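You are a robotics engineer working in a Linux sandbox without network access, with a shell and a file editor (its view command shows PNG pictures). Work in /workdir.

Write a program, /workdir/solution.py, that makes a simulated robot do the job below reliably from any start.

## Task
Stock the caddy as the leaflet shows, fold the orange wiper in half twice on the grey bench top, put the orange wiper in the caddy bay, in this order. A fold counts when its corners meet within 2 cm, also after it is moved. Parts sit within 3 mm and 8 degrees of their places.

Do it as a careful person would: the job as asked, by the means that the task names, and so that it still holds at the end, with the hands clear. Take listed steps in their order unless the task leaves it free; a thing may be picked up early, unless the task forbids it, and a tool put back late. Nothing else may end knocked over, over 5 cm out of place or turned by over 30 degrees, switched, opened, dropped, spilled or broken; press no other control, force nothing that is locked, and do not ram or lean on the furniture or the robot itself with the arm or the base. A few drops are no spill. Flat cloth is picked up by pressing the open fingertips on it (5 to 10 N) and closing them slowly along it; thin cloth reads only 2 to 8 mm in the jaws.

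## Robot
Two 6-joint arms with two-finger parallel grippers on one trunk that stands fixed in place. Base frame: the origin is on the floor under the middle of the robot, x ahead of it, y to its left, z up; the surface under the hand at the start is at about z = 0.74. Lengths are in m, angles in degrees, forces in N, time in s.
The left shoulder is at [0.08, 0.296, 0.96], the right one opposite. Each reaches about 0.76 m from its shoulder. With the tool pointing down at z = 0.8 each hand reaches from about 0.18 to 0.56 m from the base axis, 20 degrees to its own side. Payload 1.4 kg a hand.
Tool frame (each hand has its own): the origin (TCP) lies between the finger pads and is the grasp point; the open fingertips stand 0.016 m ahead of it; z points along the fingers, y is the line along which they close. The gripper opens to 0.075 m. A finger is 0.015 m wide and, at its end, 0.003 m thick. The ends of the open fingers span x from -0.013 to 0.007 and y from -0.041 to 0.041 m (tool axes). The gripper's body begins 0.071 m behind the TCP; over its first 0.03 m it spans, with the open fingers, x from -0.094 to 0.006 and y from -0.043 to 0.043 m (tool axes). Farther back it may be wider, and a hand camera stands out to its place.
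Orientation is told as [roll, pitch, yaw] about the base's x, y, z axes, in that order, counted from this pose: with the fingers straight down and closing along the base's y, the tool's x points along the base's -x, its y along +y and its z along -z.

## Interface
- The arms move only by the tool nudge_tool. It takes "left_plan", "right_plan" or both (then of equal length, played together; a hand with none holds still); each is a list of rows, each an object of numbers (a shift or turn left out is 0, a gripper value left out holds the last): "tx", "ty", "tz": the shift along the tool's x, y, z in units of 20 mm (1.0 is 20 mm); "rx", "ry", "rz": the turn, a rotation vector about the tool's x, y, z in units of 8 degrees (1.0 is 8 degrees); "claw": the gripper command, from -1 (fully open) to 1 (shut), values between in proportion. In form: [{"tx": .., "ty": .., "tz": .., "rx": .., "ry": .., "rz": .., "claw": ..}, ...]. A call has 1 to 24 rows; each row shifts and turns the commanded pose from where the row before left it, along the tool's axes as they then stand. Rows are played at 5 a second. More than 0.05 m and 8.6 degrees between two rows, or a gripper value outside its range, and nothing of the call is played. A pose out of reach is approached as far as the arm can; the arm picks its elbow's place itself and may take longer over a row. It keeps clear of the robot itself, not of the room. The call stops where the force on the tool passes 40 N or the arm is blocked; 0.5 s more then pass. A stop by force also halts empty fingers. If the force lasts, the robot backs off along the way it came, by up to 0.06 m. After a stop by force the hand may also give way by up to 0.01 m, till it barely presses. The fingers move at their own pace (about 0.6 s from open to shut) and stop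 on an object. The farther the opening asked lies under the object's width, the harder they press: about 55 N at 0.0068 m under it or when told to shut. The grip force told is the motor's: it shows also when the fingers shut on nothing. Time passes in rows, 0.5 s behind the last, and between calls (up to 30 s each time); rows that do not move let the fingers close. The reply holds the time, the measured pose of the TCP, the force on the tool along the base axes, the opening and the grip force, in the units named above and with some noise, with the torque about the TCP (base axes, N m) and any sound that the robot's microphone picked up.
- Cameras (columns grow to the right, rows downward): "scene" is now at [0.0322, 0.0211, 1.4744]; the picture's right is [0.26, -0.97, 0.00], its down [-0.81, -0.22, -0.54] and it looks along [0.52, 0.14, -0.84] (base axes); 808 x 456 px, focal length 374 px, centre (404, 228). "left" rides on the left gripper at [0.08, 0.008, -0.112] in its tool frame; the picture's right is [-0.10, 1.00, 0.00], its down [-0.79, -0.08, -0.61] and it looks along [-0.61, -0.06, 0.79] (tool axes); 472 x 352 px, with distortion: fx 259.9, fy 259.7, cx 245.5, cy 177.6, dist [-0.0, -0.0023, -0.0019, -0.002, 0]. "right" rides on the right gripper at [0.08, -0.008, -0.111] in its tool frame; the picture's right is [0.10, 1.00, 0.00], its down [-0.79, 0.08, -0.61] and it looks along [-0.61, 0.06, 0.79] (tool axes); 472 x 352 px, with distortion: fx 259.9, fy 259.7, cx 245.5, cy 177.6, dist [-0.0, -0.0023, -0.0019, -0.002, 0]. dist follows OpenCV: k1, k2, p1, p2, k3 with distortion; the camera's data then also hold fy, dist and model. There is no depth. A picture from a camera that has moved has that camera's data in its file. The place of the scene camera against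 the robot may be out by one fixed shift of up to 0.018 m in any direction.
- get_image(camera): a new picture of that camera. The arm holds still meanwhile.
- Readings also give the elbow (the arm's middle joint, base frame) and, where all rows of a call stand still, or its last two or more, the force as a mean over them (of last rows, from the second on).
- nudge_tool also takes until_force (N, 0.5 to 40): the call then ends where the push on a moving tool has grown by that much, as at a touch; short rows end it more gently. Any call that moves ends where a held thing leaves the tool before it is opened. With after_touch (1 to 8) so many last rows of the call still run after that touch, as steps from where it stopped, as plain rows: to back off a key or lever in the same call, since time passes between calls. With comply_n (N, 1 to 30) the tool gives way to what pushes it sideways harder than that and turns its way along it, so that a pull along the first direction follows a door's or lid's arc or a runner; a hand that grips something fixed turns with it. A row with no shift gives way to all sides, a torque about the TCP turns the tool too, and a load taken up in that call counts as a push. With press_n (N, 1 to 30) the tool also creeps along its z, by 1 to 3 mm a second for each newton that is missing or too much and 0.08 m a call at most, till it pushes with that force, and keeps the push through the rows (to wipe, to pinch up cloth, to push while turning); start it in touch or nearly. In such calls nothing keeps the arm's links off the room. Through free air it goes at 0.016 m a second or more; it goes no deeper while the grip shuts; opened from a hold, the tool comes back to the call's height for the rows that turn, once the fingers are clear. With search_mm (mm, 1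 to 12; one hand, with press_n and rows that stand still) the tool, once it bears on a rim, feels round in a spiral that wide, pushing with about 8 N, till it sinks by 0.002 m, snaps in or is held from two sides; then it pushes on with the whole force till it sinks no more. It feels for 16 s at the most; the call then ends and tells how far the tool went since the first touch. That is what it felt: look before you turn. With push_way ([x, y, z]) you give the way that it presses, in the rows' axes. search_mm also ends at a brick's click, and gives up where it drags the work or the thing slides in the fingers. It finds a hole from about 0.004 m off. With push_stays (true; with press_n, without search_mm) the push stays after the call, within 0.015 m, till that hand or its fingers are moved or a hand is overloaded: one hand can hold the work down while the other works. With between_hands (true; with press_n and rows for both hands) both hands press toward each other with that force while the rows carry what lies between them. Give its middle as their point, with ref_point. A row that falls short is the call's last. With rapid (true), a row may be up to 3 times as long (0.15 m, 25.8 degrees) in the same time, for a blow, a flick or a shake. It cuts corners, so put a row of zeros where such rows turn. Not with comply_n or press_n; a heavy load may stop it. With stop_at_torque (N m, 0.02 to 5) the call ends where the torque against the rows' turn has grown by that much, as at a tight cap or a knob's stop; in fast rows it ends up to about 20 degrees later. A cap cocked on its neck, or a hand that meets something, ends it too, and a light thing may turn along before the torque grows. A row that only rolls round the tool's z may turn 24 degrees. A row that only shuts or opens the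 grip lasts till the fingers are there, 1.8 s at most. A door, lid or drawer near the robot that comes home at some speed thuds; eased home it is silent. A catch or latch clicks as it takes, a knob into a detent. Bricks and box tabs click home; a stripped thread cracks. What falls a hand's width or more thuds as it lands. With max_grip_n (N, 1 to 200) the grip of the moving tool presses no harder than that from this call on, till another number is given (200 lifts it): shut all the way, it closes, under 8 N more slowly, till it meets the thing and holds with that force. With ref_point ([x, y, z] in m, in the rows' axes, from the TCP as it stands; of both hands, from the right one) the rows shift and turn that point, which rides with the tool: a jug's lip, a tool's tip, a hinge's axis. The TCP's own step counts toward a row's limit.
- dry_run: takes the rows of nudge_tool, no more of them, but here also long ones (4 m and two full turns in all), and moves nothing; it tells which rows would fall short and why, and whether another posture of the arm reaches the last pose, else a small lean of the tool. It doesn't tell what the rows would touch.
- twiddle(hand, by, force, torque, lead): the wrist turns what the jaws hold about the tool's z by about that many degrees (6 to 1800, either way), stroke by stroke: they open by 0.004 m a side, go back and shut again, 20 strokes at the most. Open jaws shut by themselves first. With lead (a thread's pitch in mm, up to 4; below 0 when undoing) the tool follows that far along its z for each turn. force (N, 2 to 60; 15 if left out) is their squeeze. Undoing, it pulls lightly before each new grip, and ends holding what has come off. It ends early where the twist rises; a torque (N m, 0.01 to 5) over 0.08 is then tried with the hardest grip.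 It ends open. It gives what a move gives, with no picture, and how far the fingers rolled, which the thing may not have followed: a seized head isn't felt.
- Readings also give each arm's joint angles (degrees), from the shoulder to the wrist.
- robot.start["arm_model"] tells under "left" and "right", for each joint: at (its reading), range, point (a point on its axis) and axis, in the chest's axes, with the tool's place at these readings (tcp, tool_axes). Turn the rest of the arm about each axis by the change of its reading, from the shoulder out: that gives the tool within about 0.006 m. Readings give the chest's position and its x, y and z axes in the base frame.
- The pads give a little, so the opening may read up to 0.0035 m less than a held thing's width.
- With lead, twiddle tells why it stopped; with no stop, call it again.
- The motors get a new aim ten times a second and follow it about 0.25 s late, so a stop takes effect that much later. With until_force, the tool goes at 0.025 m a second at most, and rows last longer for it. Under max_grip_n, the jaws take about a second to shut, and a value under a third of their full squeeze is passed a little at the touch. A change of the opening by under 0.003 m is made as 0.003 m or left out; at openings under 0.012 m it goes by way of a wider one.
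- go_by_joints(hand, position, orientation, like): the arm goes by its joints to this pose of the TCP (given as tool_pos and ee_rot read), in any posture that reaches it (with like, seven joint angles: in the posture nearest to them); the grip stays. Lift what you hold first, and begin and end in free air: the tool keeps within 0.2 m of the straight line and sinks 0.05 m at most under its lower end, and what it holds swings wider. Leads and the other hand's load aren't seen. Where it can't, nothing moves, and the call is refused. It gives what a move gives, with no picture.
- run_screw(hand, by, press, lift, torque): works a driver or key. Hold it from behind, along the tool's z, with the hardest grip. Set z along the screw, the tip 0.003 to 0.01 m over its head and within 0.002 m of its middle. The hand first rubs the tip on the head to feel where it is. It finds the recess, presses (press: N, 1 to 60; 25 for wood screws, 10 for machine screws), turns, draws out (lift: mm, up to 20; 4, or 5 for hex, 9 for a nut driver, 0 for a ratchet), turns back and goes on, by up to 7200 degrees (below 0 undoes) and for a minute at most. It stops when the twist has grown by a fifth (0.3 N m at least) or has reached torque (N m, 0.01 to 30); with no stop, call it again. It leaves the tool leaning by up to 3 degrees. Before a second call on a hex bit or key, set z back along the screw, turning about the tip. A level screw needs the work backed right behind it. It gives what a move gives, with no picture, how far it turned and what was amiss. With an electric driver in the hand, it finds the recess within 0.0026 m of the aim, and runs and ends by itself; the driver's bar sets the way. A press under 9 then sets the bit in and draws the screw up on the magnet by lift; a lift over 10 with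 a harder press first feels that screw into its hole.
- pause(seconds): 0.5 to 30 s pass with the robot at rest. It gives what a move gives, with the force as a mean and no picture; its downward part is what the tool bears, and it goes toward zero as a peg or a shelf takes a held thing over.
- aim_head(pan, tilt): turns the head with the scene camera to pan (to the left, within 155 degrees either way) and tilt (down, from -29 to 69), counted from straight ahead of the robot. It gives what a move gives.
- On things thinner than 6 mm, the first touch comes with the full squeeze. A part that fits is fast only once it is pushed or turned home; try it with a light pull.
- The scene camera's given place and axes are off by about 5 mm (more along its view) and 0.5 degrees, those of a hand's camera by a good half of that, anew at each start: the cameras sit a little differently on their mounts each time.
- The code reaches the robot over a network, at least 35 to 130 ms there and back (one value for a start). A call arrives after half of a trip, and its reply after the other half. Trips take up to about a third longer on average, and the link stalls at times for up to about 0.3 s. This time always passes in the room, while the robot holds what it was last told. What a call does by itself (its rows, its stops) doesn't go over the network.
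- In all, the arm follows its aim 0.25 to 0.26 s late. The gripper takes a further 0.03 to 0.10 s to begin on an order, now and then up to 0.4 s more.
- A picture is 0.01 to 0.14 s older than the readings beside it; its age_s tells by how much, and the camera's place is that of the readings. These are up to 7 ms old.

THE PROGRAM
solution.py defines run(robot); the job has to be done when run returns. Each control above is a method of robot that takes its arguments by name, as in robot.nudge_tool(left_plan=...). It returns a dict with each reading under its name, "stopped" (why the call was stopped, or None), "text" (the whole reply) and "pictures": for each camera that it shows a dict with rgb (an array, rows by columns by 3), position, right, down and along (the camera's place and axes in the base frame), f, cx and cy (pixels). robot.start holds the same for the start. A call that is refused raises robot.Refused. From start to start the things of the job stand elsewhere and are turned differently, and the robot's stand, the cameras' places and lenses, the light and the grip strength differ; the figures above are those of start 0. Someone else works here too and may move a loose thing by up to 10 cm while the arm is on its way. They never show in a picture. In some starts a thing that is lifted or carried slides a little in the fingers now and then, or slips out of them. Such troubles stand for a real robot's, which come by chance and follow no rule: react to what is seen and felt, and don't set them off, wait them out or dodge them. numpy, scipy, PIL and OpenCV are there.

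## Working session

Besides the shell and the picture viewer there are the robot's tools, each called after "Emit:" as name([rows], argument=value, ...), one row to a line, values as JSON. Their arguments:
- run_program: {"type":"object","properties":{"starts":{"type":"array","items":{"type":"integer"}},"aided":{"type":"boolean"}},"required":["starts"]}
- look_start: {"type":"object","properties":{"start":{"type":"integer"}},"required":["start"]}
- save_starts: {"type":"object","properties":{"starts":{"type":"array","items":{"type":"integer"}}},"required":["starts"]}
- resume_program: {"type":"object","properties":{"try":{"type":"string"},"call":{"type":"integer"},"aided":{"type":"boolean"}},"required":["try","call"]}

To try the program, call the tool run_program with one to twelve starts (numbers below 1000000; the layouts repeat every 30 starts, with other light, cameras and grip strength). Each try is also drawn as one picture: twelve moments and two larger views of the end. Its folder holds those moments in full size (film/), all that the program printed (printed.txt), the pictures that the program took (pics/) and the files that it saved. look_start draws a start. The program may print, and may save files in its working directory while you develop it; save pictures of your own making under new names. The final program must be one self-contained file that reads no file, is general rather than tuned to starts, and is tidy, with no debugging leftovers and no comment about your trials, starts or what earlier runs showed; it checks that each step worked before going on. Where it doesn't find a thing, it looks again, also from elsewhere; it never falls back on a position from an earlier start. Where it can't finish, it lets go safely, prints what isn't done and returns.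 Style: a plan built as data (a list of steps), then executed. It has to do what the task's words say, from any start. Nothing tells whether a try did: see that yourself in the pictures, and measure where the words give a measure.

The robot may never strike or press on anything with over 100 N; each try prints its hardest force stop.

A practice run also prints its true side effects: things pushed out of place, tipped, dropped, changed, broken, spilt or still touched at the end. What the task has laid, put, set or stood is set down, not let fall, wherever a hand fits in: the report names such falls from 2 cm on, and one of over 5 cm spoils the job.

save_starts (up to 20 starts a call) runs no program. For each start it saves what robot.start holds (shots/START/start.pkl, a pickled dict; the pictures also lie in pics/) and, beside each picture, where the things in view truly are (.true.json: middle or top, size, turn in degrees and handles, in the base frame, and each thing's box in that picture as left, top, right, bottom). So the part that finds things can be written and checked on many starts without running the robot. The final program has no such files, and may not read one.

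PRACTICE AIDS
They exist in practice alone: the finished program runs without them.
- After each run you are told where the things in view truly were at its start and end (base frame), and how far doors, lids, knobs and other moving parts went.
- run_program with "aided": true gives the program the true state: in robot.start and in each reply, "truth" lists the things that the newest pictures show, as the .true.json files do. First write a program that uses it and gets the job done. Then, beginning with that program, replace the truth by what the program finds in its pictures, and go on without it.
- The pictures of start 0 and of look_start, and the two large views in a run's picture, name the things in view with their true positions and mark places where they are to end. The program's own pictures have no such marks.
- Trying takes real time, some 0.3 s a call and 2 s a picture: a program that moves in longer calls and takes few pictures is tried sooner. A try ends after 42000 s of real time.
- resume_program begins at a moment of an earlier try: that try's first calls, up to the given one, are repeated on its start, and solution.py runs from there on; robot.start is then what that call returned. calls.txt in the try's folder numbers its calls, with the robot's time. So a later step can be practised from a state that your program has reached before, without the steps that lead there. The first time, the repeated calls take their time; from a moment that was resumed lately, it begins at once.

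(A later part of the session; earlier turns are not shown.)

```bash
cd /workdir/dev; cp -r src src_bak216; cat > e.py <<'EOF'
from ed import *
# one-ply limits
sub(H,'''# Openings of the jaws: empty, the least with a good hold, the most with one ply and with any cloth.
EMPTY, THINNEST, ONE_PLY, THICKEST = 0.0002, 0.0008, 0.0031, 0.018''','''# Openings of the jaws: empty, the least with a good hold, the most with one ply pleated, with one tip gathered and with any cloth.
EMPTY, THINNEST, ONE_PLY, ONE_TIP, THICKEST = 0.0002, 0.0008, 0.00265, 0.0031, 0.018''')
sub(S,'def take_one_ply(rig, room, hand, heading, choices):','def take_one_ply(rig, room, hand, heading, choices=(gathers_near, pleats_near), thickest=ONE_TIP):')
sub(S,'opening < ONE_PLY or not left','opening < thickest or not left')
sub(S,', heading, (gathers_near, pleats_near))',', heading)',0)
sub(S,'for inset in (0.02, 0.04, 0.011)])','for inset in (0.02, 0.04, 0.011, 0.03, 0.02)], ONE_PLY)')
between(S,'def spread_wiper(',None,'''def draw_back(rig, room, outline, corners):
    """Hang the open cloth from its near corners, lay it out toward the robot and push the pleats out again."""
    lay_out(rig, room, take_tips(rig, room, outline, corners, pleats_near), working_corner(room) + [0.035, -0.03, 0.012], 180, 0.245)
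    room.trailed = 0
    if _D.variant: return let_go(rig, room)  #dbg
    touch_down(rig, {hand: at_tip(at_height(tip, WIPER_Z), rig.arms[hand].pose[:3, :3]) for hand, tip in tips(rig).items()}, dict.fromkeys(SIDE, 4.0))
    across = {hand: level(heading_of(arm.pose[:3, 1])) for hand, arm in rig.arms.items()}
    open_along(rig, {hand: way * np.sign(way @ level(180 - 45 * SIDE[hand])) for hand, way in across.items()}, 4.0)


def spread_wiper(rig, room, outline):
    """One go at getting the cloth flat, by the means that its outline and the goes so far suggest."""
    park(rig, room)
    room.trailed, goes = None, room.goes
    corners = {hand: outline.farthest(180 - 45 * side) for hand, side in SIDE.items()}
    is_open = outline.area > 0.47 * WIPER_SIDE**2 and 0.17 < np.linalg.norm(np.subtract(*corners.values())) < 0.33
    if outline.middle[1] > room.caddy[1, 3] - CADDY_HALF[1] or not is_open and goes[-4:] == [unfold] * 4:
        goes.append(fetch_back)
        fetch_back(rig, room, outline)
    elif is_open and goes[-2:] != [draw_back] * 2:
        goes.append(draw_back)
        draw_back(rig, room, outline, corners)
    else:
        best = min(outline.corners, key=lambda corner: tip_cost(room, corner), default=None)
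        goes.append(unfold)
        unfold(rig, room, heading_of(best.point - outline.middle) if goes[:-1] and best else -125)


''')
between(F,'def draw_back(','def fold_first(','')
between(F,'def near_hem(','def gather(','')
between(F,'def edge_gathers(','def middle_pleats(','')
between(F,'DRAWING = [','TRAILING = [','')
between(F,'def open_along(','def fold_first(','')
sub(H,'def pinch_up(rig, holds):','''def open_along(rig, ways, weight):
    """Open hands while they move along their ways by half of their opening, and lift them."""
    [rig.look(hand) for hand in ways]; ST('down')  #dbg
    openings = line(0.003, PLEAT_OPENING, 8)
    rig.press({hand: [shifted(rig.arms[hand].pose, each / 2 * way) for each in openings] for hand, way in ways.items()},
              {hand: [weight * (0.7 * way - UP)] * len(openings) for hand, way in ways.items()}, dict.fromkeys(ways, openings))
    lift_off(rig, dict.fromkeys(ways, weight), 0.045)


def pinch_up(rig, holds):''')
between(F,'def sight_edge(','def fold_first(','''def take_line(rig, room, middle, holds):
    """Pinch the ends of a line across the cloth, farther in where that fails; tells the holds as they came about."""
    hover_over(rig, room, holds, 0.04)
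    caught = pinch_up(rig, holds)
    again = {hand: hold.moved(pose_of(0.009 * SIDE[hand] * middle.along)) for hand, hold in holds.items() if hand not in caught}
    if again:
        hover_over(rig, room, again, 0.025)
        caught |= close_on(rig, again)
    return {hand: caught[hand] for hand in SIDE}


def hinged(along):
    """The stiffness of hands that turn most easily about an edge."""
    return np.r_[6 - 5.5 * along[:2] ** 2, 3]


''')
between(F,'''    place = Hem.running(working_corner(room) + [0.15, -0.015, 0]''','''    room.goes = []''','''    holds = take_line(rig, room, middle, holds)
    left = working_corner(room) + [0.15, -0.015, 0]
    place = Hem({"left": left, "right": left + WIPER_SIDE * level(-90)}, mirrored=True)
    turn = turn_about_z(wrapped(heading_of(place.along) - heading_of(middle.along)))[:3, :3]
    axes, tracks = {hand: turn @ hold.axes for hand, hold in holds.items()}, {}
    for hand, hold in holds.items():
        inset = (hold.pinch.at(0) - middle.corners[hand]) @ np.c_[middle.along, middle.inward] - [SIDE[hand] * TAUT, 0]
        tracks[hand] = place.corners[hand] + inset @ [place.along, place.inward] + np.array(TRAILING) @ [place.inward, UP]
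    carry_wiper(rig, room, {hand: track[0] for hand, track in tracks.items()}, axes, stiffness=hinged(unit(middle.along + place.along)))
    rig.look('scene'); W('hanging'); ST('hang')  #dbg
    lead_wiper(rig, room, {hand: track[1:] for hand, track in tracks.items()}, axes, stiffness=hinged(place.along))
    open_along(rig, dict.fromkeys(SIDE, -place.inward), 0.0)
''')
between(F,'''    @classmethod
    def running(''','''    @property
    def middle(''','')
sub(F,'GATHERS = {1: (0.032, 0.0014, 4.5), 2:','GATHERS = {2:')
between(F,'def hem_holds(','def ends_on(','''def line_holds(room, middle):
    """Holds for both hands at the ends of a line across the cloth, or None."""
    holds, cost = best_holds(room, {hand: middle_pleats(middle, hand) for hand in SIDE})
    dbg('chosen', cost, holds and [(round(h.heading), h.lean) for h in holds.values()])  #dbg
    return holds if cost < 40 else None


''')
sub(F,'hem_holds(room, middle, middle_pleats)','line_holds(room, middle)')
between(F,'def middle_pleats(','def line_holds(','''def middle_pleats(middle, hand):
    """Pleats that raise the end of a line across the cloth."""
    place = middle.corners[hand] + {"left": 0.01, "right": -0.024}[hand] * middle.along
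    return [Pinch(place, level(heading_of(middle.inward) + turn), facing=middle.along, cost=(turn / 10) ** 2) for turn in (0, -15, 15, -30, 30)]


''')
sub(F,'''# How far the pinches for the first fold lie from the far hem, or from the near one.
TO_MIDDLE = {0: 0.145, 180: 0.151}''','''# For the heading of the hem that trailed: how far from it the pinches for the first fold lie, and the least share of the cloth that is to show.
TO_MIDDLE, LEAST_OPEN = {0: 0.145, 180: 0.151}, {0: 0.83, 180: 0.905}''')
sub(F,'''    is_open = outline.area > 0.905 * WIPER_SIDE**2 and max(map(outline.gap_to, Hem.near(outline, 0).corners.values())) < 0.012
    return bool(is_open and room.trailed is not None and middle_line(room, outline))
''','''    is_open = outline.area > LEAST_OPEN.get(room.trailed, np.inf) * WIPER_SIDE**2
    dbg('gaps', [round(1e3 * outline.gap_to(c)) for h in (0, 180) for c in Hem.near(outline, h).corners.values()])  #dbg
    return bool(is_open and max(map(outline.gap_to, Hem.near(outline, 0).corners.values())) < 0.0135 and middle_line(room, outline))
''')
EOF
python3 e.py; grep -n "goes" dbg.py src/40_room.py go.py cy.py | cut -c1-200; grep -n "def middle_line" -A14 src/66_folding.py; grep -n "permutations\|corner_offsets" src/*.py | cut -c1-140
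```

```text
dbg.py:118:    dbg('RESULT',room.goes[-1].replace(' ','') if _D.tag=='spread' and room.goes else _D.tag,ok)
src/40_room.py:58:    goes: list = field(default_factory=list)
90:def middle_line(room, outline):
91-    """The line across the middle of the open cloth, measured from the hem that trailed, and the holds for its ends; or None."""
92-    hem = Hem.near(outline, room.trailed)
93-    if room.trailed == 0:
94-        hem = Hem({hand: hem.corners[other(hand)] for hand in SIDE}, mirrored=True)
95-    dbg('hem', room.trailed, round(hem_flaw(outline, hem, HALF_SIDE + 0.02), 3), round(outline.area / WIPER_SIDE**2, 2))  #dbg
96-    if hem_flaw(outline, hem, HALF_SIDE + 0.02) < 0.018:
97-        middle = ends_on(outline, Hem({hand: corner + TO_MIDDLE[room.trailed] * hem.inward for hand, corner in hem.corners.items()}))
98-        holds = line_holds(room, middle)
99-        return holds and (middle, holds)
100-
101-
102-def lies_flat(rig, room, outline):
103-    """Whether the cloth lies open and square, where the hands can take it."""
104-    is_open = outline.area > LEAST_OPEN.get(room.trailed, np.inf) * WIPER_SIDE**2
src/00_head.py:13:from itertools import permutations, product, repeat
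src/66_folding.py:122:def corner_offsets(outline, hem, corner, depth, within=0.025):
src/66_folding.py:186:            for cost, (aside, way) in zip((0, 10), permutations(hem.ways(corner))) for facing in (1, -1)]
src/66_folding.py:312:    across, along = corner_offsets(Outline(rig.look(hand), edge.corners["left"], edge.middle[2]), edge, "left", depth)
```

```bash
cd /workdir/dev; sed -i "s/room.goes\[-1\].replace(' ','')/room.goes[-1].__name__.replace('_','').replace('fetchback','fetch')/" dbg.py; sed -i 's/    n=layout_of(robot); parts,_D.until=ARGS/    n=layout_of(robot); parts,_D.until=ARGS; _D.variant=(n or 0)%2/' plan.py; python3 build.py && python3 - <<'EOF'
import sys; sys.path.insert(0,'/workdir/dev')
import glob,pickle,numpy as np
from lib import *
import lib; lib.dbg=lambda *a:None
import ast,builtins
src=open('/workdir/dev/lib.py').read()
t=ast.parse(src); names={n.id for n in ast.walk(t) if isinstance(n,ast.Name) and isinstance(n.ctx,ast.Load)}
defd={n.id for n in ast.walk(t) if isinstance(n,ast.Name) and not isinstance(n.ctx,ast.Load)}|{n.arg for n in ast.walk(t) if isinstance(n,ast.arg)}|{n.name for n in ast.walk(t) if isinstance(n,(ast.FunctionDef,ast.ClassDef))}|set(dir(lib))|set(dir(builtins))
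print(names-defd)
EOF
cat mock.py | head -30; sed -n '/^def fold_first/,/^def corner_stands/p' src/66_folding.py
```

```text
{'trouble', 'traceback'}
from lib import *
import lib
class MockRig(Rig):
    def __init__(s):
        s.arms={h:Arm(h) for h in SIDE}; s.log=[]
        for h,a in s.arms.items(): a.force=np.zeros(3); a.opening=0.003; s.put(h,park_pose(h))
    def put(s,h,g): a=s.arms[h]; a.angles=a.aim=joints_at(h,g); a.read=pose_at(h,a.aim)
    def play(s,ways,*a,**k):
        for goals in zip(*ways.values()):
            for h,g in zip(ways,goals): s.put(h,g)
            s.log.append({h:a.read for h,a in s.arms.items()})
    def look(s,c): pass
def desc(p):
    z=p[:3,2]; return f"tip{np.round(tip_of(p),2)} hd{heading_of(-p[:3,0]):.0f} tilt{np.degrees(np.arccos(-z[2])):.0f}>{heading_of(z):.0f}"
def report(rig,room,every=3):
    worst=[9,9,9]
    for i,l in enumerate(rig.log):
        b={h:balls_at(h,p,0.01) for h,p in l.items()}; sp=[solve_arm(h,p[:3,3],p[:3,:3])[1] for h,p in l.items()]; cl=[room.clearance(b[h]) for h in l]; g=balls_apart(*b.values()); worst=np.minimum(worst,[min(sp),min(cl),g])
        if (every and (i%every==0 or i==len(rig.log)-1)) or (i%2==0 and (min(sp)<0.005 or min(cl)<0.004 or g<0.014)): print(i,'|'.join(desc(p)+f" sp{s:.3f} cl{c:.3f}" for p,s,c in zip(l.values(),sp,cl)),f"gap{g:.3f}")
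    print('rows',len(rig.log),'worst spare,clear,gap',worst); rig.log=[]
lib.W=lambda *a:None
class FakeOutline:
    def __init__(s,x0,x1,y0,y1):
        P=np.array([[x0,y0,WIPER_Z],[x1,y0,WIPER_Z],[x1,y1,WIPER_Z],[x0,y1,WIPER_Z]]); s.points=P; s.middle=P.mean(0)
        s.corners=[Corner(P[i],unit(np.array([P[(i+1)%4]-P[i],P[i-1]-P[i]])),np.array([.3,.3]),0) for i in range(4)]
    farthest=Outline.farthest
class Echo:
    def __init__(s,v): pass
    def corner_near(s,p): return Corner(p,None,None,0)
def quiet(keep=('chosen',)):
def fold_first(rig, room, outline):
    """Lift the cloth by its middle line until the halves hang, and lay them down with their corners toward the robot."""
    if not lies_flat(rig, room, outline):
        raise Trouble("the wiper does not lie flat")
    middle, holds = middle_line(room, outline)
    dbg_flat()  #dbg
    holds = take_line(rig, room, middle, holds)
    left = working_corner(room) + [0.15, -0.015, 0]
    place = Hem({"left": left, "right": left + WIPER_SIDE * level(-90)}, mirrored=True)
    turn = turn_about_z(wrapped(heading_of(place.along) - heading_of(middle.along)))[:3, :3]
    axes, tracks = {hand: turn @ hold.axes for hand, hold in holds.items()}, {}
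    for hand, hold in holds.items():
        inset = (hold.pinch.at(0) - middle.corners[hand]) @ np.c_[middle.along, middle.inward] - [SIDE[hand] * TAUT, 0]
        tracks[hand] = place.corners[hand] + inset @ [place.along, place.inward] + np.array(TRAILING) @ [place.inward, UP]
    carry_wiper(rig, room, {hand: track[0] for hand, track in tracks.items()}, axes, stiffness=hinged(unit(middle.along + place.along)))
    rig.look('scene'); W('hanging'); ST('hang')  #dbg
    lead_wiper(rig, room, {hand: track[1:] for hand, track in tracks.items()}, axes, stiffness=hinged(place.along))
    open_along(rig, dict.fromkeys(SIDE, -place.inward), 0.0)
    room.goes = []


def corner_stands(hem, corner):
```

```bash
cd /workdir/dev; python3 -c "
import pickle; d=pickle.load(open('calcache.pkl','rb')); print(sorted(v.get('start') for v in d.values()))"; ./B.sh plan.py '((),950)' 25 none.py
```

```text
[0, 1, 2, 3, 4, 5, 6, 7, 8, 9, 10, 11, 12, 13, 14, 15, 16, 17, 18, 19, 20, 21, 22, 23, 24, 25, 26, 27, 28, 29]
```

Emit:
run_program(starts=[0,10,22,24,28,6,3,17,21,23,25,13], aided=true)

```text
start 0: the program ran to its end; ended at 1115 s after 588 calls; force stops 0; side effects: none; picture: runs/217_start0/film.png
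truly, at the start (base frame, m): spirit bottle middle [0.304, 0.44, 0.778], turned 89.0 degrees; grease pot middle [0.709, 0.355, 0.764], turned -65.0 degrees; polish bottle middle [0.298, 0.344, 0.774], turned 88.0 degrees; swab tube middle [0.407, 0.429, 0.78], turned 78.0 degrees; brass brush middle [0.587, 0.288, 0.781], turned -69.0 degrees; go gauge middle [0.465, 0.403, 0.773], turned -94.0 degrees; loupe middle [0.537, 0.34, 0.761], turned -34.0 degrees; no-go gauge middle [0.393, 0.343, 0.773], turned -64.0 degrees; bristle brush middle [0.352, 0.333, 0.781], turned -68.0 degrees; orange wiper middle [0.424, -0.151, 0.764], its own corners [[0.425, -0.152, 0.741], [0.429, -0.251, 0.747], [0.478, -0.137, 0.753], [0.371, -0.069, 0.741]], 18% lying open; grey bench top top [0.598, -0.06, 0.74], turned -90.0 degrees; caddy bay top [0.398, 0.155, 0.744], turned -90.0 degrees; care caddy middle [0.448, 0.155, 0.752], turned -90.0 degrees
truly, at the end (base frame, m): oil bottle middle [0.612, 0.344, 0.784], turned -157.0 degrees; spirit bottle middle [0.304, 0.44, 0.778], turned 89.0 degrees; grease pot middle [0.709, 0.355, 0.764], turned -65.0 degrees; polish bottle middle [0.298, 0.344, 0.774], turned 88.0 degrees; swab tube middle [0.407, 0.429, 0.78], turned 78.0 degrees; brass brush middle [0.587, 0.288, 0.781], turned -69.0 degrees; go gauge middle [0.465, 0.403, 0.773], turned -94.0 degrees; loupe middle [0.537, 0.34, 0.761], turned -34.0 degrees; no-go gauge middle [0.393, 0.343, 0.773], turned -64.0 degrees; bristle brush middle [0.352, 0.333, 0.781], turned -68.0 degrees; orange wiper middle [0.467, -0.165, 0.746], its own corners [[0.312, -0.048, 0.741], [0.576, -0.012, 0.743], [0.556, -0.285, 0.741], [0.368, -0.287, 0.741]], 78% lying open; grey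 bench top top [0.598, -0.06, 0.74], turned -90.0 degrees; caddy bay top [0.398, 0.155, 0.744], turned -90.0 degrees
Trouble: the wiper slipped out of the fingers
Trouble: the fingers did not catch the wiper
Trouble: the fingers did not catch the wiper

start 10: the program ran to its end; ended at 1113 s after 643 calls; force stops 0; side effects: none; picture: runs/217_start10/film.png
truly, at the start (base frame, m): oil bottle middle [0.657, 0.218, 0.784], turned -141.0 degrees; spirit bottle middle [0.432, 0.379, 0.778], turned 60.0 degrees; grease pot middle [0.621, 0.282, 0.764], turned 175.0 degrees; polish bottle middle [0.462, 0.266, 0.774], turned -141.0 degrees; brass brush middle [0.516, 0.292, 0.781], turned -58.0 degrees; go gauge middle [0.35, 0.187, 0.773], turned -100.0 degrees; loupe middle [0.541, 0.198, 0.761], turned 136.0 degrees; no-go gauge middle [0.447, 0.313, 0.773], turned -69.0 degrees; bristle brush middle [0.448, 0.192, 0.781], turned -62.0 degrees; orange wiper middle [0.545, -0.233, 0.762], its own corners [[0.55, -0.249, 0.741], [0.5, -0.331, 0.749], [0.569, -0.22, 0.741], [0.552, -0.126, 0.741]], 21% lying open; grey bench top top [0.648, -0.16, 0.74], turned -90.0 degrees; caddy bay top [0.448, 0.055, 0.744], turned -90.0 degrees; care caddy middle [0.498, 0.055, 0.752], turned -90.0 degrees
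truly, at the end (base frame, m): oil bottle middle [0.657, 0.218, 0.784], turned -141.0 degrees; spirit bottle middle [0.432, 0.379, 0.778], turned 60.0 degrees; grease pot middle [0.621, 0.282, 0.764], turned 175.0 degrees; swab tube middle [0.716, 0.376, 0.78], turned 49.0 degrees; go gauge middle [0.35, 0.187, 0.773], turned -100.0 degrees; loupe middle [0.541, 0.198, 0.761], turned 136.0 degrees; bristle brush middle [0.448, 0.192, 0.781], turned -62.0 degrees; orange wiper middle [0.453, 0.044, 0.749], its own corners [[0.394, -0.031, 0.763], [0.392, -0.03, 0.745], [0.394, -0.031, 0.752], [0.394, -0.03, 0.761]], 26% lying open; grey bench top top [0.648, -0.16, 0.74], turned -90.0 degrees; caddy bay top [0.448, 0.055, 0.744], turned -90.0 degrees; care caddy middle [0.498, 0.055, 0.752], turned -90.0 degrees
Trouble: the hands cannot take the wiper where it lies
Trouble: the fingers did not catch the wiper

start 22: the program ran to its end; ended at 976 s after 546 calls; force stops 0; side effects: none; picture: runs/217_start22/film.png
truly, at the start (base frame, m): oil bottle middle [0.51, 0.236, 0.784], turned -8.0 degrees; spirit bottle middle [0.483, 0.383, 0.778], turned -88.0 degrees; grease pot middle [0.6, 0.145, 0.764], turned -93.0 degrees; polish bottle middle [0.619, 0.246, 0.774], turned 14.0 degrees; swab tube middle [0.284, 0.372, 0.78], turned 147.0 degrees; brass brush middle [0.437, 0.232, 0.781], turned -111.0 degrees; go gauge middle [0.317, 0.189, 0.773], turned -103.0 degrees; loupe middle [0.303, 0.226, 0.761], turned 92.0 degrees; no-go gauge middle [0.312, 0.273, 0.773], turned -71.0 degrees; bristle brush middle [0.441, 0.19, 0.781], turned -72.0 degrees; orange wiper middle [0.458, -0.279, 0.765], its own corners [[0.468,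 -0.284, 0.741], [0.403, -0.355, 0.741], [0.501, -0.26, 0.76], [0.473, -0.17, 0.741]], 19% lying open; grey bench top top [0.548, -0.16, 0.74], turned -90.0 degrees; caddy bay top [0.348, 0.055, 0.744], turned -90.0 degrees; care caddy middle [0.398, 0.055, 0.752], turned -90.0 degrees
truly, at the end (base frame, m): oil bottle middle [0.51, 0.236, 0.784], turned -8.0 degrees; spirit bottle middle [0.483, 0.383, 0.778], turned -88.0 degrees; grease pot middle [0.6, 0.145, 0.764], turned -93.0 degrees; polish bottle middle [0.619, 0.246, 0.774], turned 14.0 degrees; swab tube middle [0.284, 0.372, 0.78], turned 147.0 degrees; brass brush middle [0.437, 0.232, 0.781], turned -111.0 degrees; go gauge middle [0.317, 0.189, 0.773], turned -103.0 degrees; loupe middle [0.303, 0.226, 0.761], turned 92.0 degrees; no-go gauge middle [0.312, 0.273, 0.773], turned -71.0 degrees; bristle brush middle [0.441, 0.19, 0.781], turned -72.0 degrees; orange wiper middle [0.357, 0.036, 0.749], its own corners [[0.309, -0.041, 0.748], [0.297, -0.027, 0.759], [0.309, -0.047, 0.774], [0.304, -0.041, 0.751]], 26% lying open; grey bench top top [0.548, -0.16, 0.74], turned -90.0 degrees; caddy bay top [0.348, 0.055, 0.744], turned -90.0 degrees
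Trouble: the hands cannot take the wiper where it lies

start 24: the program ran to its end; ended at 951 s after 525 calls; force stops 0; side effects: none; picture: runs/217_start24/film.png
truly, at the start (base frame, m): oil bottle middle [0.727, 0.228, 0.784], turned -5.0 degrees; spirit bottle middle [0.617, 0.36, 0.778], turned 66.0 degrees; grease pot middle [0.753, 0.299, 0.764], turned 38.0 degrees; polish bottle middle [0.552, 0.355, 0.774], turned -138.0 degrees; swab tube middle [0.34, 0.271, 0.78], turned 139.0 degrees; brass brush middle [0.413, 0.194, 0.781], turned -61.0 degrees; go gauge middle [0.457, 0.256, 0.773], turned -59.0 degrees; loupe middle [0.605, 0.251, 0.761], turned -126.0 degrees; no-go gauge middle [0.413, 0.252, 0.773], turned -107.0 degrees; bristle brush middle [0.514, 0.25, 0.781], turned -102.0 degrees; orange wiper middle [0.543, -0.32, 0.764], its own corners [[0.542, -0.316, 0.741], [0.491, -0.413, 0.742], [0.57, -0.3, 0.741], [0.569, -0.209, 0.741]], 21% lying open; grey bench top top [0.648, -0.16, 0.74], turned -90.0 degrees; caddy bay top [0.448, 0.055, 0.744], turned -90.0 degrees; care caddy middle [0.498, 0.055, 0.752], turned -90.0 degrees
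truly, at the end (base frame, m): oil bottle middle [0.727, 0.228, 0.784], turned -5.0 degrees; spirit bottle middle [0.617, 0.36, 0.778], turned 66.0 degrees; grease pot middle [0.753, 0.299, 0.764], turned 38.0 degrees; polish bottle middle [0.552, 0.355, 0.774], turned -138.0 degrees; swab tube middle [0.34, 0.271, 0.78], turned 139.0 degrees; brass brush middle [0.413, 0.194, 0.781], turned -61.0 degrees; go gauge middle [0.457, 0.256, 0.773], turned -59.0 degrees; loupe middle [0.605, 0.251, 0.761], turned -126.0 degrees; no-go gauge middle [0.413, 0.252, 0.773], turned -107.0 degrees; bristle brush middle [0.514, 0.25, 0.781], turned -102.0 degrees; orange wiper middle [0.447, -0.265, 0.754], its own corners [[0.412, -0.202, 0.741], [0.398, -0.366, 0.753], [0.469, -0.23, 0.741], [0.458, -0.138, 0.764]], 36% lying open; grey bench top top [0.648, -0.16, 0.74], turned -90.0 degrees; caddy bay top [0.448, 0.055, 0.744], turned -90.0 degrees

start 28: the program ran to its end; ended at 951 s after 510 calls; force stops 0; side effects: none; picture: runs/217_start28/film.png
truly, at the start (base frame, m): spirit bottle middle [0.584, 0.249, 0.778], turned -26.0 degrees; grease pot middle [0.435, 0.338, 0.764], turned 151.0 degrees; polish bottle middle [0.3, 0.362, 0.774], turned 168.0 degrees; swab tube middle [0.432, 0.204, 0.78], turned 10.0 degrees; brass brush middle [0.414, 0.261, 0.781], turned -55.0 degrees; go gauge middle [0.297, 0.189, 0.773], turned -109.0 degrees; loupe middle [0.342, 0.258, 0.761], turned 152.0 degrees; no-go gauge middle [0.278, 0.264, 0.773], turned -99.0 degrees; bristle brush middle [0.481, 0.223, 0.781], turned -74.0 degrees; orange wiper middle [0.455, -0.225, 0.764], its own corners [[0.454, -0.25, 0.751], [0.429, -0.312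, 0.745], [0.466, -0.181, 0.741], [0.439, -0.105, 0.741]], 23% lying open; grey bench top top [0.598, -0.16, 0.74], turned -90.0 degrees; caddy bay top [0.398, 0.055, 0.744], turned -90.0 degrees; care caddy middle [0.448, 0.055, 0.752], turned -90.0 degrees; leaflet middle [0.743, 0.044, 0.873], turned -94.0 degrees
truly, at the end (base frame, m): oil bottle middle [0.748, 0.332, 0.784], turned 73.0 degrees; spirit bottle middle [0.584, 0.249, 0.778], turned -26.0 degrees; grease pot middle [0.435, 0.338, 0.764], turned 151.0 degrees; polish bottle middle [0.3, 0.362, 0.774], turned 168.0 degrees; swab tube middle [0.432, 0.204, 0.78], turned 10.0 degrees; brass brush middle [0.414, 0.261, 0.781], turned -55.0 degrees; go gauge middle [0.297, 0.189, 0.773], turned -109.0 degrees; loupe middle [0.342, 0.258, 0.761], turned 152.0 degrees; no-go gauge middle [0.278, 0.264, 0.773], turned -99.0 degrees; bristle brush middle [0.481, 0.223, 0.781], turned -74.0 degrees; orange wiper middle [0.39, -0.216, 0.748], its own corners [[0.304, -0.383, 0.741], [0.453, -0.271, 0.745], [0.3, -0.103, 0.751], [0.301, -0.109, 0.763]], 53% lying open; grey bench top top [0.598, -0.16, 0.74], turned -90.0 degrees; caddy bay top [0.398, 0.055, 0.744], turned -90.0 degrees

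start 6: the program ran to its end; ended at 1173 s after 680 calls; force stops 0; side effects: none; picture: runs/217_start6/film.png
truly, at the start (base frame, m): oil bottle middle [0.556, 0.306, 0.784], turned 54.0 degrees; spirit bottle middle [0.795, 0.426, 0.778], turned -130.0 degrees; grease pot middle [0.399, 0.462, 0.764], turned -112.0 degrees; polish bottle middle [0.328, 0.315, 0.774], turned -159.0 degrees; swab tube middle [0.443, 0.383, 0.78], turned 158.0 degrees; brass brush middle [0.502, 0.376, 0.781], turned -59.0 degrees; go gauge middle [0.495, 0.333, 0.773], turned -95.0 degrees; loupe middle [0.649, 0.418, 0.761], turned 76.0 degrees; no-go gauge middle [0.351, 0.364, 0.773], turned -58.0 degrees; bristle brush middle [0.405, 0.322, 0.781], turned -78.0 degrees; orange wiper middle [0.6, -0.101, 0.763], its own corners [[0.59, -0.102, 0.742], [0.541, -0.19, 0.746], [0.63, -0.075, 0.759], [0.63, 0.018, 0.744]], 25% lying open; caddy bay top [0.448, 0.155, 0.744], turned -90.0 degrees; care caddy middle [0.498, 0.155, 0.752], turned -90.0 degrees
truly, at the end (base frame, m): oil bottle middle [0.556, 0.306, 0.784], turned 54.0 degrees; spirit bottle middle [0.795, 0.426, 0.778], turned -130.0 degrees; grease pot middle [0.399, 0.462, 0.764], turned -112.0 degrees; polish bottle middle [0.328, 0.315, 0.774], turned -159.0 degrees; swab tube middle [0.443, 0.383, 0.78], turned 158.0 degrees; brass brush middle [0.502, 0.376, 0.781], turned -59.0 degrees; go gauge middle [0.495, 0.333, 0.773], turned -95.0 degrees; loupe middle [0.649, 0.418, 0.761], turned 76.0 degrees; no-go gauge middle [0.351, 0.364, 0.773], turned -58.0 degrees; bristle brush middle [0.405, 0.322, 0.781], turned -78.0 degrees; orange wiper middle [0.412, -0.247,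 0.745], its own corners [[0.345, -0.31, 0.742], [0.343, -0.308, 0.743], [0.361, -0.339, 0.742], [0.343, -0.323, 0.741]], 28% lying open; grey bench top top [0.648, -0.06, 0.74], turned -90.0 degrees; caddy bay top [0.448, 0.155, 0.744], turned -90.0 degrees

start 3: the program ran to its end; ended at 961 s after 505 calls; force stops 0; side effects: none; picture: runs/217_start3/film.png
truly, at the start (base frame, m): oil bottle middle [0.387, 0.395, 0.784], turned -43.0 degrees; spirit bottle middle [0.698, 0.391, 0.778], turned 142.0 degrees; grease pot middle [0.318, 0.297, 0.764], turned -92.0 degrees; polish bottle middle [0.565, 0.319, 0.774], turned 123.0 degrees; swab tube middle [0.467, 0.314, 0.78], turned 97.0 degrees; brass brush middle [0.62, 0.351, 0.781], turned -60.0 degrees; go gauge middle [0.36, 0.285, 0.773], turned -116.0 degrees; loupe middle [0.678, 0.327, 0.761], turned 93.0 degrees; no-go gauge middle [0.41, 0.291, 0.773], turned -69.0 degrees; bristle brush middle [0.571, 0.239, 0.781], turned -63.0 degrees; orange wiper middle [0.599, -0.229, 0.763], its own corners [[0.594, -0.241, 0.742], [0.592, -0.314, 0.741], [0.639, -0.219, 0.741], [0.57, -0.114, 0.741]], 22% lying open; grey bench top top [0.648, -0.11, 0.74], turned -90.0 degrees; caddy bay top [0.448, 0.105, 0.744], turned -90.0 degrees; care caddy middle [0.498, 0.105, 0.752], turned -90.0 degrees
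truly, at the end (base frame, m): oil bottle middle [0.387, 0.395, 0.784], turned -43.0 degrees; spirit bottle middle [0.698, 0.391, 0.778], turned 142.0 degrees; grease pot middle [0.318, 0.297, 0.764], turned -92.0 degrees; polish bottle middle [0.565, 0.319, 0.774], turned 123.0 degrees; swab tube middle [0.467, 0.314, 0.78], turned 97.0 degrees; brass brush middle [0.62, 0.351, 0.781], turned -60.0 degrees; go gauge middle [0.36, 0.285, 0.773], turned -116.0 degrees; loupe middle [0.678, 0.327, 0.761], turned 93.0 degrees; no-go gauge middle [0.41, 0.291, 0.773], turned -69.0 degrees; bristle brush middle [0.571, 0.239, 0.781], turned -63.0 degrees; orange wiper middle [0.488, -0.182, 0.749], its own corners [[0.587, -0.048, 0.742], [0.622, -0.301, 0.749], [0.352, -0.285, 0.741], [0.348, -0.055, 0.741]], 71% lying open; grey bench top top [0.648, -0.11, 0.74], turned -90.0 degrees; caddy bay top [0.448, 0.105, 0.744], turned -90.0 degrees

start 17: the program ran to its end; ended at 1246 s after 684 calls; force stops 0; side effects: none; picture: runs/217_start17/film.png
truly, at the start (base frame, m): oil bottle middle [0.443, 0.256, 0.784], turned -2.0 degrees; spirit bottle middle [0.705, 0.16, 0.778], turned -117.0 degrees; polish bottle middle [0.67, 0.212, 0.774], turned 130.0 degrees; swab tube middle [0.373, 0.335, 0.78], turned 65.0 degrees; brass brush middle [0.573, 0.236, 0.781], turned -60.0 degrees; go gauge middle [0.364, 0.195, 0.773], turned -91.0 degrees; loupe middle [0.515, 0.268, 0.761], turned -54.0 degrees; no-go gauge middle [0.399, 0.263, 0.773], turned -81.0 degrees; bristle brush middle [0.52, 0.214, 0.781], turned -95.0 degrees; orange wiper middle [0.513, -0.249, 0.763], its own corners [[0.511, -0.256, 0.741], [0.451, -0.338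, 0.741], [0.556, -0.25, 0.741], [0.53, -0.132, 0.747]], 21% lying open; grey bench top top [0.648, -0.16, 0.74], turned -90.0 degrees; caddy bay top [0.448, 0.055, 0.744], turned -90.0 degrees; care caddy middle [0.498, 0.055, 0.752], turned -90.0 degrees
truly, at the end (base frame, m): oil bottle middle [0.443, 0.256, 0.784], turned -2.0 degrees; spirit bottle middle [0.705, 0.16, 0.778], turned -117.0 degrees; grease pot middle [0.63, 0.315, 0.764], turned 109.0 degrees; polish bottle middle [0.67, 0.212, 0.774], turned 130.0 degrees; swab tube middle [0.373, 0.335, 0.78], turned 65.0 degrees; brass brush middle [0.573, 0.236, 0.781], turned -60.0 degrees; go gauge middle [0.364, 0.195, 0.773], turned -91.0 degrees; loupe middle [0.515, 0.268, 0.761], turned -54.0 degrees; no-go gauge middle [0.399, 0.263, 0.773], turned -81.0 degrees; bristle brush middle [0.52, 0.214, 0.781], turned -95.0 degrees; orange wiper middle [0.412, -0.325, 0.745], its own corners [[0.332, -0.383, 0.759], [0.346, -0.388, 0.741], [0.347, -0.39, 0.742], [0.328, -0.387, 0.75]], 27% lying open; grey bench top top [0.648, -0.16, 0.74], turned -90.0 degrees; caddy bay top [0.448, 0.055, 0.744], turned -90.0 degrees

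start 21: the program ran to its end; ended at 1120 s after 579 calls; force stops 0; side effects: none; picture: runs/217_start21/film.png
truly, at the start (base frame, m): oil bottle middle [0.648, 0.314, 0.784], turned -40.0 degrees; spirit bottle middle [0.464, 0.264, 0.778], turned 84.0 degrees; grease pot middle [0.283, 0.284, 0.764], turned -53.0 degrees; swab tube middle [0.583, 0.237, 0.78], turned 89.0 degrees; brass brush middle [0.41, 0.352, 0.781], turned -117.0 degrees; go gauge middle [0.344, 0.274, 0.773], turned -61.0 degrees; loupe middle [0.647, 0.256, 0.761], turned -40.0 degrees; no-go gauge middle [0.348, 0.324, 0.773], turned -88.0 degrees; bristle brush middle [0.389, 0.287, 0.781], turned -78.0 degrees; orange wiper middle [0.486, -0.219, 0.763], its own corners [[0.482, -0.229, 0.743], [0.447, -0.305, 0.744], [0.506, -0.185, 0.741], [0.477, -0.093, 0.741]], 25% lying open; grey bench top top [0.598, -0.11, 0.74], turned -90.0 degrees; caddy bay top [0.398, 0.105, 0.744], turned -90.0 degrees; care caddy middle [0.448, 0.105, 0.752], turned -90.0 degrees
truly, at the end (base frame, m): oil bottle middle [0.648, 0.314, 0.784], turned -40.0 degrees; spirit bottle middle [0.464, 0.264, 0.778], turned 84.0 degrees; grease pot middle [0.283, 0.284, 0.764], turned -53.0 degrees; polish bottle middle [0.707, 0.372, 0.774], turned 103.0 degrees; swab tube middle [0.583, 0.237, 0.78], turned 89.0 degrees; brass brush middle [0.41, 0.352, 0.781], turned -117.0 degrees; go gauge middle [0.344, 0.274, 0.773], turned -61.0 degrees; loupe middle [0.647, 0.256, 0.761], turned -40.0 degrees; no-go gauge middle [0.348, 0.324, 0.773], turned -88.0 degrees; bristle brush middle [0.389, 0.287, 0.781], turned -78.0 degrees; orange wiper middle [0.418, -0.392,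 0.752], its own corners [[0.378, -0.241, 0.746], [0.35, -0.294, 0.741], [0.399, -0.457, 0.754], [0.398, -0.502, 0.757]], 35% lying open; grey bench top top [0.598, -0.11, 0.74], turned -90.0 degrees; caddy bay top [0.398, 0.105, 0.744], turned -90.0 degrees
Trouble: the fingers did not catch the wiper
Trouble: the wiper does not fall open

start 23: the program ran to its end; ended at 1068 s after 568 calls; force stops 0; side effects: none; picture: runs/217_start23/film.png
truly, at the start (base frame, m): oil bottle middle [0.341, 0.199, 0.784], turned -79.0 degrees; spirit bottle middle [0.627, 0.243, 0.778], turned 128.0 degrees; grease pot middle [0.456, 0.299, 0.764], turned -177.0 degrees; polish bottle middle [0.459, 0.362, 0.774], turned -66.0 degrees; swab tube middle [0.515, 0.22, 0.78], turned 58.0 degrees; brass brush middle [0.624, 0.317, 0.781], turned -97.0 degrees; go gauge middle [0.388, 0.234, 0.773], turned -103.0 degrees; loupe middle [0.534, 0.364, 0.761], turned 142.0 degrees; no-go gauge middle [0.413, 0.32, 0.773], turned -117.0 degrees; bristle brush middle [0.537, 0.265, 0.781], turned -52.0 degrees; orange wiper middle [0.536, -0.262, 0.762], its own corners [[0.537, -0.28, 0.741], [0.506, -0.346, 0.741], [0.552, -0.219, 0.741], [0.522, -0.137, 0.742]], 25% lying open; grey bench top top [0.648, -0.16, 0.74], turned -90.0 degrees; caddy bay top [0.448, 0.055, 0.744], turned -90.0 degrees; care caddy middle [0.498, 0.055, 0.752], turned -90.0 degrees
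truly, at the end (base frame, m): oil bottle middle [0.341, 0.199, 0.784], turned -79.0 degrees; spirit bottle middle [0.627, 0.243, 0.778], turned 128.0 degrees; grease pot middle [0.456, 0.299, 0.764], turned -177.0 degrees; polish bottle middle [0.459, 0.362, 0.774], turned -66.0 degrees; swab tube middle [0.515, 0.22, 0.78], turned 58.0 degrees; brass brush middle [0.624, 0.317, 0.781], turned -97.0 degrees; go gauge middle [0.388, 0.234, 0.773], turned -103.0 degrees; loupe middle [0.534, 0.364, 0.761], turned 142.0 degrees; no-go gauge middle [0.413, 0.32, 0.773], turned -117.0 degrees; bristle brush middle [0.537, 0.265, 0.781], turned -52.0 degrees; orange wiper middle [0.486, -0.239, 0.745], its own corners [[0.644, -0.123, 0.76], [0.616, -0.36, 0.741], [0.336, -0.385, 0.741], [0.386, -0.103, 0.756]], 84% lying open; grey bench top top [0.648, -0.16, 0.74], turned -90.0 degrees; caddy bay top [0.448, 0.055, 0.744], turned -90.0 degrees
Trouble: the hands cannot take the wiper where it lies

start 25: the program ran to its end; ended at 1133 s after 620 calls; force stops 0; side effects: none; picture: runs/217_start25/film.png
truly, at the start (base frame, m): oil bottle middle [0.507, 0.265, 0.784], turned -85.0 degrees; spirit bottle middle [0.41, 0.229, 0.778], turned -69.0 degrees; grease pot middle [0.462, 0.385, 0.764], turned 4.0 degrees; polish bottle middle [0.58, 0.252, 0.774], turned -128.0 degrees; swab tube middle [0.555, 0.142, 0.78], turned 46.0 degrees; brass brush middle [0.453, 0.217, 0.781], turned -90.0 degrees; go gauge middle [0.301, 0.254, 0.773], turned -85.0 degrees; loupe middle [0.197, 0.29, 0.761], turned 62.0 degrees; no-go gauge middle [0.254, 0.328, 0.773], turned -67.0 degrees; bristle brush middle [0.225, 0.215, 0.781], turned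 -93.0 degrees; orange wiper middle [0.373, -0.197, 0.763], its own corners [[0.375, -0.222, 0.741], [0.304, -0.263, 0.741], [0.411, -0.177, 0.748], [0.425, -0.092, 0.741]], 23% lying open; grey bench top top [0.498, -0.16, 0.74], turned -90.0 degrees; caddy bay top [0.298, 0.055, 0.744], turned -90.0 degrees; care caddy middle [0.348, 0.055, 0.752], turned -90.0 degrees; leaflet middle [0.707, -0.02, 0.873], turned -88.0 degrees
truly, at the end (base frame, m): oil bottle middle [0.507, 0.265, 0.784], turned -85.0 degrees; spirit bottle middle [0.41, 0.229, 0.778], turned -69.0 degrees; grease pot middle [0.462, 0.385, 0.764], turned 4.0 degrees; polish bottle middle [0.58, 0.252, 0.774], turned -128.0 degrees; swab tube middle [0.555, 0.142, 0.78], turned 46.0 degrees; brass brush middle [0.453, 0.217, 0.781], turned -90.0 degrees; go gauge middle [0.301, 0.254, 0.773], turned -85.0 degrees; loupe middle [0.197, 0.29, 0.761], turned 62.0 degrees; no-go gauge middle [0.254, 0.328, 0.773], turned -67.0 degrees; bristle brush middle [0.225, 0.215, 0.781], turned -93.0 degrees; orange wiper middle [0.347, -0.325, 0.746], its own corners [[0.294, -0.382, 0.741], [0.285, -0.382, 0.741], [0.263, -0.385, 0.741], [0.282, -0.369, 0.768]], 27% lying open; grey bench top top [0.498, -0.16, 0.74], turned -90.0 degrees; caddy bay top [0.298, 0.055, 0.744], turned -90.0 degrees; care caddy middle [0.348, 0.055, 0.752], turned -90.0 degrees
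Trouble: the fingers did not catch the wiper

start 13: the program ran to its end; ended at 1012 s after 545 calls; force stops 0; side effects: none; picture: runs/217_start13/film.png
truly, at the start (base frame, m): oil bottle middle [0.605, 0.26, 0.784], turned 17.0 degrees; spirit bottle middle [0.642, 0.357, 0.778], turned 129.0 degrees; grease pot middle [0.408, 0.311, 0.764], turned -91.0 degrees; polish bottle middle [0.545, 0.246, 0.774], turned -45.0 degrees; swab tube middle [0.34, 0.324, 0.78], turned 12.0 degrees; brass brush middle [0.493, 0.302, 0.781], turned -98.0 degrees; go gauge middle [0.334, 0.277, 0.773], turned -123.0 degrees; loupe middle [0.509, 0.38, 0.761], turned -62.0 degrees; no-go gauge middle [0.388, 0.384, 0.773], turned -75.0 degrees; bristle brush middle [0.38, 0.234, 0.781], turned -81.0 degrees; orange wiper middle [0.495, -0.244, 0.762], its own corners [[0.488, -0.232, 0.741], [0.417, -0.303, 0.741], [0.542, -0.241, 0.741], [0.557, -0.147, 0.741]], 24% lying open; grey bench top top [0.598, -0.11, 0.74], turned -90.0 degrees; caddy bay top [0.398, 0.105, 0.744], turned -90.0 degrees; care caddy middle [0.448, 0.105, 0.752], turned -90.0 degrees
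truly, at the end (base frame, m): oil bottle middle [0.605, 0.26, 0.784], turned 17.0 degrees; spirit bottle middle [0.642, 0.357, 0.778], turned 129.0 degrees; grease pot middle [0.408, 0.311, 0.764], turned -91.0 degrees; polish bottle middle [0.545, 0.246, 0.774], turned -45.0 degrees; swab tube middle [0.34, 0.324, 0.78], turned 12.0 degrees; brass brush middle [0.493, 0.302, 0.781], turned -98.0 degrees; go gauge middle [0.334, 0.277, 0.773], turned -123.0 degrees; loupe middle [0.509, 0.38, 0.761], turned -62.0 degrees; no-go gauge middle [0.388, 0.384, 0.773], turned -75.0 degrees; bristle brush middle [0.38, 0.234, 0.781], turned -81.0 degrees; orange wiper middle [0.512, -0.233, 0.749], its own corners [[0.602, -0.31, 0.748], [0.394, -0.309, 0.741], [0.601, -0.325, 0.75], [0.566, -0.062, 0.746]], 40% lying open; grey bench top top [0.598, -0.11, 0.74], turned -90.0 degrees; caddy bay top [0.398, 0.105, 0.744], turned -90.0 degrees
Trouble: the wiper does not fall open
```

```bash
cd /workdir/dev; python3 go.py 217 | cut -c1-260; python3 cy.py 217 | sed -E 's/ (l|r) \(-?[0-9]+,-?[0-9]+\)\(-?[0-9]+,-?[0-9]+\)=/ /g' | cut -c1-170
```

```text
217:0 uX u35 u65 d73 d61 u80 dX d79 uX u78
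217:10 u94! F1+ I1- d81 d80 uX u82 d83 d84! F1+ I1- d86 dX u84 d90! F1+ I1+ F2+ I2+ Sw+ By+
217:13 u91! F1+ I1- d85! F1+ I1+ F2+ I2+ Sw+ By- f29 uX u37
217:17 u89! F1+ I1+ F2+ I2- u89! F1+ I1+ F2+ I2- u91! F1+ I1+ F2+ I2+
217:21 u84 d77 dX u75 d78 d72 u78 d76 d66 uX
217:22 u89 d72 d70 u92! F1+ I1+ F2+ I2- u90! F1+ I1+ F2+ I2+ Sw+ By-
217:23 u89 d86! F1+ I1+ F2+ I2- uX u86 d81 d73 u86 d79 d73 u82
217:24 u91! F1+ I1+ F2+ I2+ Sw+ By- f42 u81 d80 d93! F1+ I1+ F2+ I2+ Sw+ By+ f34
217:25 u80 d86! F1+ I1+ F2+ I2- u87 dX d78 u87! F1+ I1+ F2+ I2-
217:28 u40 u62 d65 d59 u92! F1+ I1- d51
217:3 u90! F1+ I1+ F2+ I2- u63 d80 d63 u84 d69
217:6 u96! F1+ I1+ F2+ I2- u88! F1+ I1+ F2+ I2- u84 d90! F1+ I1+ F2+ I2-
unfold 42 t 176 ok 13 ok&.87 12 .87 14 trouble 6
drawback 37 t 39 ok 7 ok&.87 3 .87 3 trouble 4
fold1 20 t 37 ok 20 ok&.87 0 .87 0 trouble 0
iron1 20 t 47 ok 16 ok&.87 0 .87 0 trouble 0
fold2 16 t 35 ok 16 ok&.87 0 .87 0 trouble 0
iron2 16 t 82 ok 6 ok&.87 0 .87 0 trouble 0
stow 5 t 28 ok 5 ok&.87 0 .87 0 trouble 0
bay 5 t 38 ok 2 ok&.87 0 .87 0 trouble 0
fetch 3 t 35 ok 0 ok&.87 0 .87 0 trouble 0
== 10 c63 v16 a94
   fold1 + v22 L (-3,9,0) R (-11,11,-2)
   iron1 - v29 L (-4,10,0) R (-14,9,-2) P27 3 17 P30 1 19
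== 10 c293 v86 a84
   fold1 + v92 L (-1,-5,3) R (5,5,7)
   iron1 - v105 L (-3,-10,3) R (6,-1,11) P97 5 23 P101 9 26 P106 8 21
== 10 c477 v143 a90
   fold1 + v149 L (-3,-10,0) R (3,4,16)
   iron1 + v156 L (-3,-7,0) R (4,3,15) P154 7 2 P157 7 6
   fold2 + v165 (0,5,12) (-1,17,20) (3,24,23) =33
   iron2 + v176 (-2,5,8) (-1,1,18) (3,-6,17) =18 P172 30 P175 11 P177 12
   stow + v181 (0,4,11) (1,8,18) (4,7,18) =20
   bay + v188 (2,-1,7) (2,0,16) (2,-1,18) =18 P184 17 P187 12 P189 9
== 13 c94 v23 a91
   fold1 + v29 L (-16,-1,-3) R (1,-2,2)
   iron1 - v36 L (-14,-7,-3) R (1,-5,2) P34 18 0 P37 17 1
== 13 c160 v44 a85
   fold1 + v50 L (-2,-1,3) R (-3,7,-1)
   iron1 + v57 L (-5,-2,1) R (0,0,2) P55 2 2 P58 2 3
   fold2 + v66 (0,0,2) (2,8,1) (4,20,11) =23
   iron2 + v70 (0,-1,2) (-3,10,1) (1,16,3) =17 P69 12 P71 17
   stow + v75 (1,2,3) (0,8,-11) (-2,24,-13) =27
   bay - v79 (1,1,2) (-2,8,-8) (-3,22,-9) =24 P78 12 P80 11
== 17 c106 v26 a89
   fold1 + v32 L (-5,0,4) R (-4,1,2)
   iron1 + v39 L (-3,2,3) R (-5,3,1) P37 2 6 P40 5 7
   fold2 + v48 (-3,2,1) (-19,13,23) (-15,30,23) =41
   iron2 - v56 (-3,2,1) (-14,-18,1) (-6,-15,7) =23 P55 10 P57 11
== 17 c310 v81 a89
   fold1 + v87 L (-16,-5,13) R (-1,-4,2)
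   iron1 + v94 L (-16,-1,11) R (-6,0,1) P92 8 1 P95 12 1
   fold2 + v103 (-6,0,2) (5,-15,6) (4,30,26) =49
   iron2 - v116 (-8,-3,1) (-24,-18,0) (-12,-16,18) =30 P110 30 P113 22 P117 18
== 17 c577 v153 a91
   fold1 + v159 L (-3,-2,4) R (-1,4,2)
   iron1 + v166 L (-2,-1,1) R (0,1,3) P164 2 0 P167 3 2
   fold2 + v175 (1,0,2) (-16,13,19) (-14,38,15) =43
   iron2 + v183 (1,-2,1) (-18,1,9) (-14,5,18) =24 P182 7 P184 8
== 22 c196 v54 a92
   fold1 + v60 L (-8,-6,7) R (-4,-5,0)
   iron1 + v67 L (-11,-6,4) R (-6,-7,0) P65 10 2 P68 10 0
   fold2 + v76 (-5,-7,0) (-15,3,9) (1,34,25) =48
   iron2 - v89 (-13,-7,0) (-33,0,4) (-26,4,16) =33 P83 35 P86 18 P90 8
== 22 c390 v108 a90
   fold1 + v114 L (-10,-2,3) R (-3,3,7)
   iron1 + v121 L (-12,-3,2) R (-6,-4,5) P119 2 2 P122 3 1
   fold2 + v130 (-6,1,8) (-3,11,7) (-1,31,21) =37
   iron2 + v143 (-5,2,1) (-9,-8,0) (-8,-1,13) =15 P137 27 P140 13 P144 8
   stow + v148 (-5,0,4) (-1,-4,14) (-11,14,5) =22
   bay - v152 (-5,0,3) (0,-6,26) (-12,14,11) =28 P151 28
== 23 c115 v29 a86
   fold1 + v35 L (-2,-4,13) R (-6,8,-1)
   iron1 + v42 L (-1,-1,8) R (-4,1,1) P40 4 1 P43 4 3
   fold2 + v51 (-10,15,-1) (16,6,10) (-14,27,7) =37
   iron2 - v64 (-15,12,-1) (-4,-10,-2) (-5,-13,14) =31 P58 37 P61 16 P65 44
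== 24 c92 v23 a91
   fold1 + v29 L (-3,-4,1) R (2,1,7)
   iron1 + v36 L (-3,-4,1) R (2,0,11) P34 5 4 P37 6 4
   fold2 + v45 (2,1,11) (-1,11,7) (-1,22,14) =26
   iron2 + v49 (2,-2,9) (0,9,6) (-1,21,11) =24 P48 9 P50 10
   stow + v54 (1,2,6) (4,6,-5) (-5,25,-7) =27
   bay - v58 (1,2,8) (6,6,-6) (-2,24,-4) =25 P57 9 P59 9
== 24 c349 v96 a93
   fold1 + v102 L (-8,-2,0) R (14,-1,15)
   iron1 + v109 L (-5,0,0) R (10,0,15) P107 1 10 P110 1 11
   fold2 + v118 (7,2,16) (-2,7,19) (6,15,17) =23
   iron2 + v131 (0,-1,5) (-6,5,7) (-8,6,9) =13 P125 13 P128 11 P132 9
   stow + v136 (2,1,11) (-4,8,11) (-2,6,12) =14
   bay + v140 (4,-4,6) (2,-2,8) (4,-4,8) =10 P139 11 P141 11
== 25 c113 v29 a86
   fold1 + v35 L (2,11,0) R (-5,10,0)
   iron1 + v42 L (0,11,1) R (-7,11,-2) P40 0 17 P43 1 14
   fold2 + v51 (-14,18,-3) (-19,10,16) (-19,39,2) =43
   iron2 - v59 (-7,10,-2) (-7,-5,3) (-7,26,4) =31 P58 2 P60 1
== 25 c500 v133 a87
   fold1 + v139 L (-44,4,2) R (-7,1,2)
   iron1 + v146 L (-38,8,3) R (-8,-3,1) P144 2 1 P147 3 1
   fold2 + v155 (-12,5,0) (-19,7,19) (16,27,11) =41
   iron2 - v168 (-9,0,0) (-31,-3,0) (-12,13,27) =37 P162 40 P165 29 P169 30
== 28 c430 v109 a92
   fold1 + v115 L (12,3,13) R (-48,7,-4)
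   iron1 - v126 L (3,1,14) R (-47,4,-3) P120 21 3 P124 23 0 P127 21 2
== 3 c93 v23 a90
   fold1 + v29 L (-44,6,10) R (17,-10,-2)
   iron1 + v36 L (-43,8,8) R (9,-10,-1) P34 1 14 P37 0 16
   fold2 + v45 (10,-10,-1) (-2,-7,-1) (38,30,18) =58
   iron2 - v58 (1,-8,0) (-37,6,0) (-12,4,36) =44 P52 47 P55 34 P59 33
== 6 c96 v23 a96
   fold1 + v29 L (-2,0,1) R (-2,0,5)
   iron1 + v36 L (-3,-1,1) R (-2,-2,5) P34 3 1 P37 3 3
   fold2 + v45 (-1,-1,5) (0,23,8) (3,24,20) =31
   iron2 - v58 (1,-1,4) (8,-17,0) (1,-6,5) =19 P52 21 P55 21 P59 13
== 6 c314 v82 a88
   fold1 + v88 L (-1,0,4) R (3,2,2)
   iron1 + v95 L (0,2,2) R (-2,2,2) P93 1 5 P96 2 4
   fold2 + v104 (-4,5,0) (-3,-25,4) (9,15,32) =50
   iron2 - v117 (-2,4,1) (-5,-35,2) (-9,-29,8) =39 P111 24 P114 14 P118 5
== 6 c540 v144 a90
   fold1 + v150 L (26,12,-8) R (-5,15,2)
   iron1 + v161 L (9,7,-3) R (-3,8,1) P155 26 9 P159 12 3 P162 12 9
   fold2 + v170 (-3,8,1) (4,7,18) (-9,33,4) =34
   iron2 - v183 (-2,2,1) (16,-29,0) (-2,-13,-1) =36 P177 39 P180 24 P184 26
```

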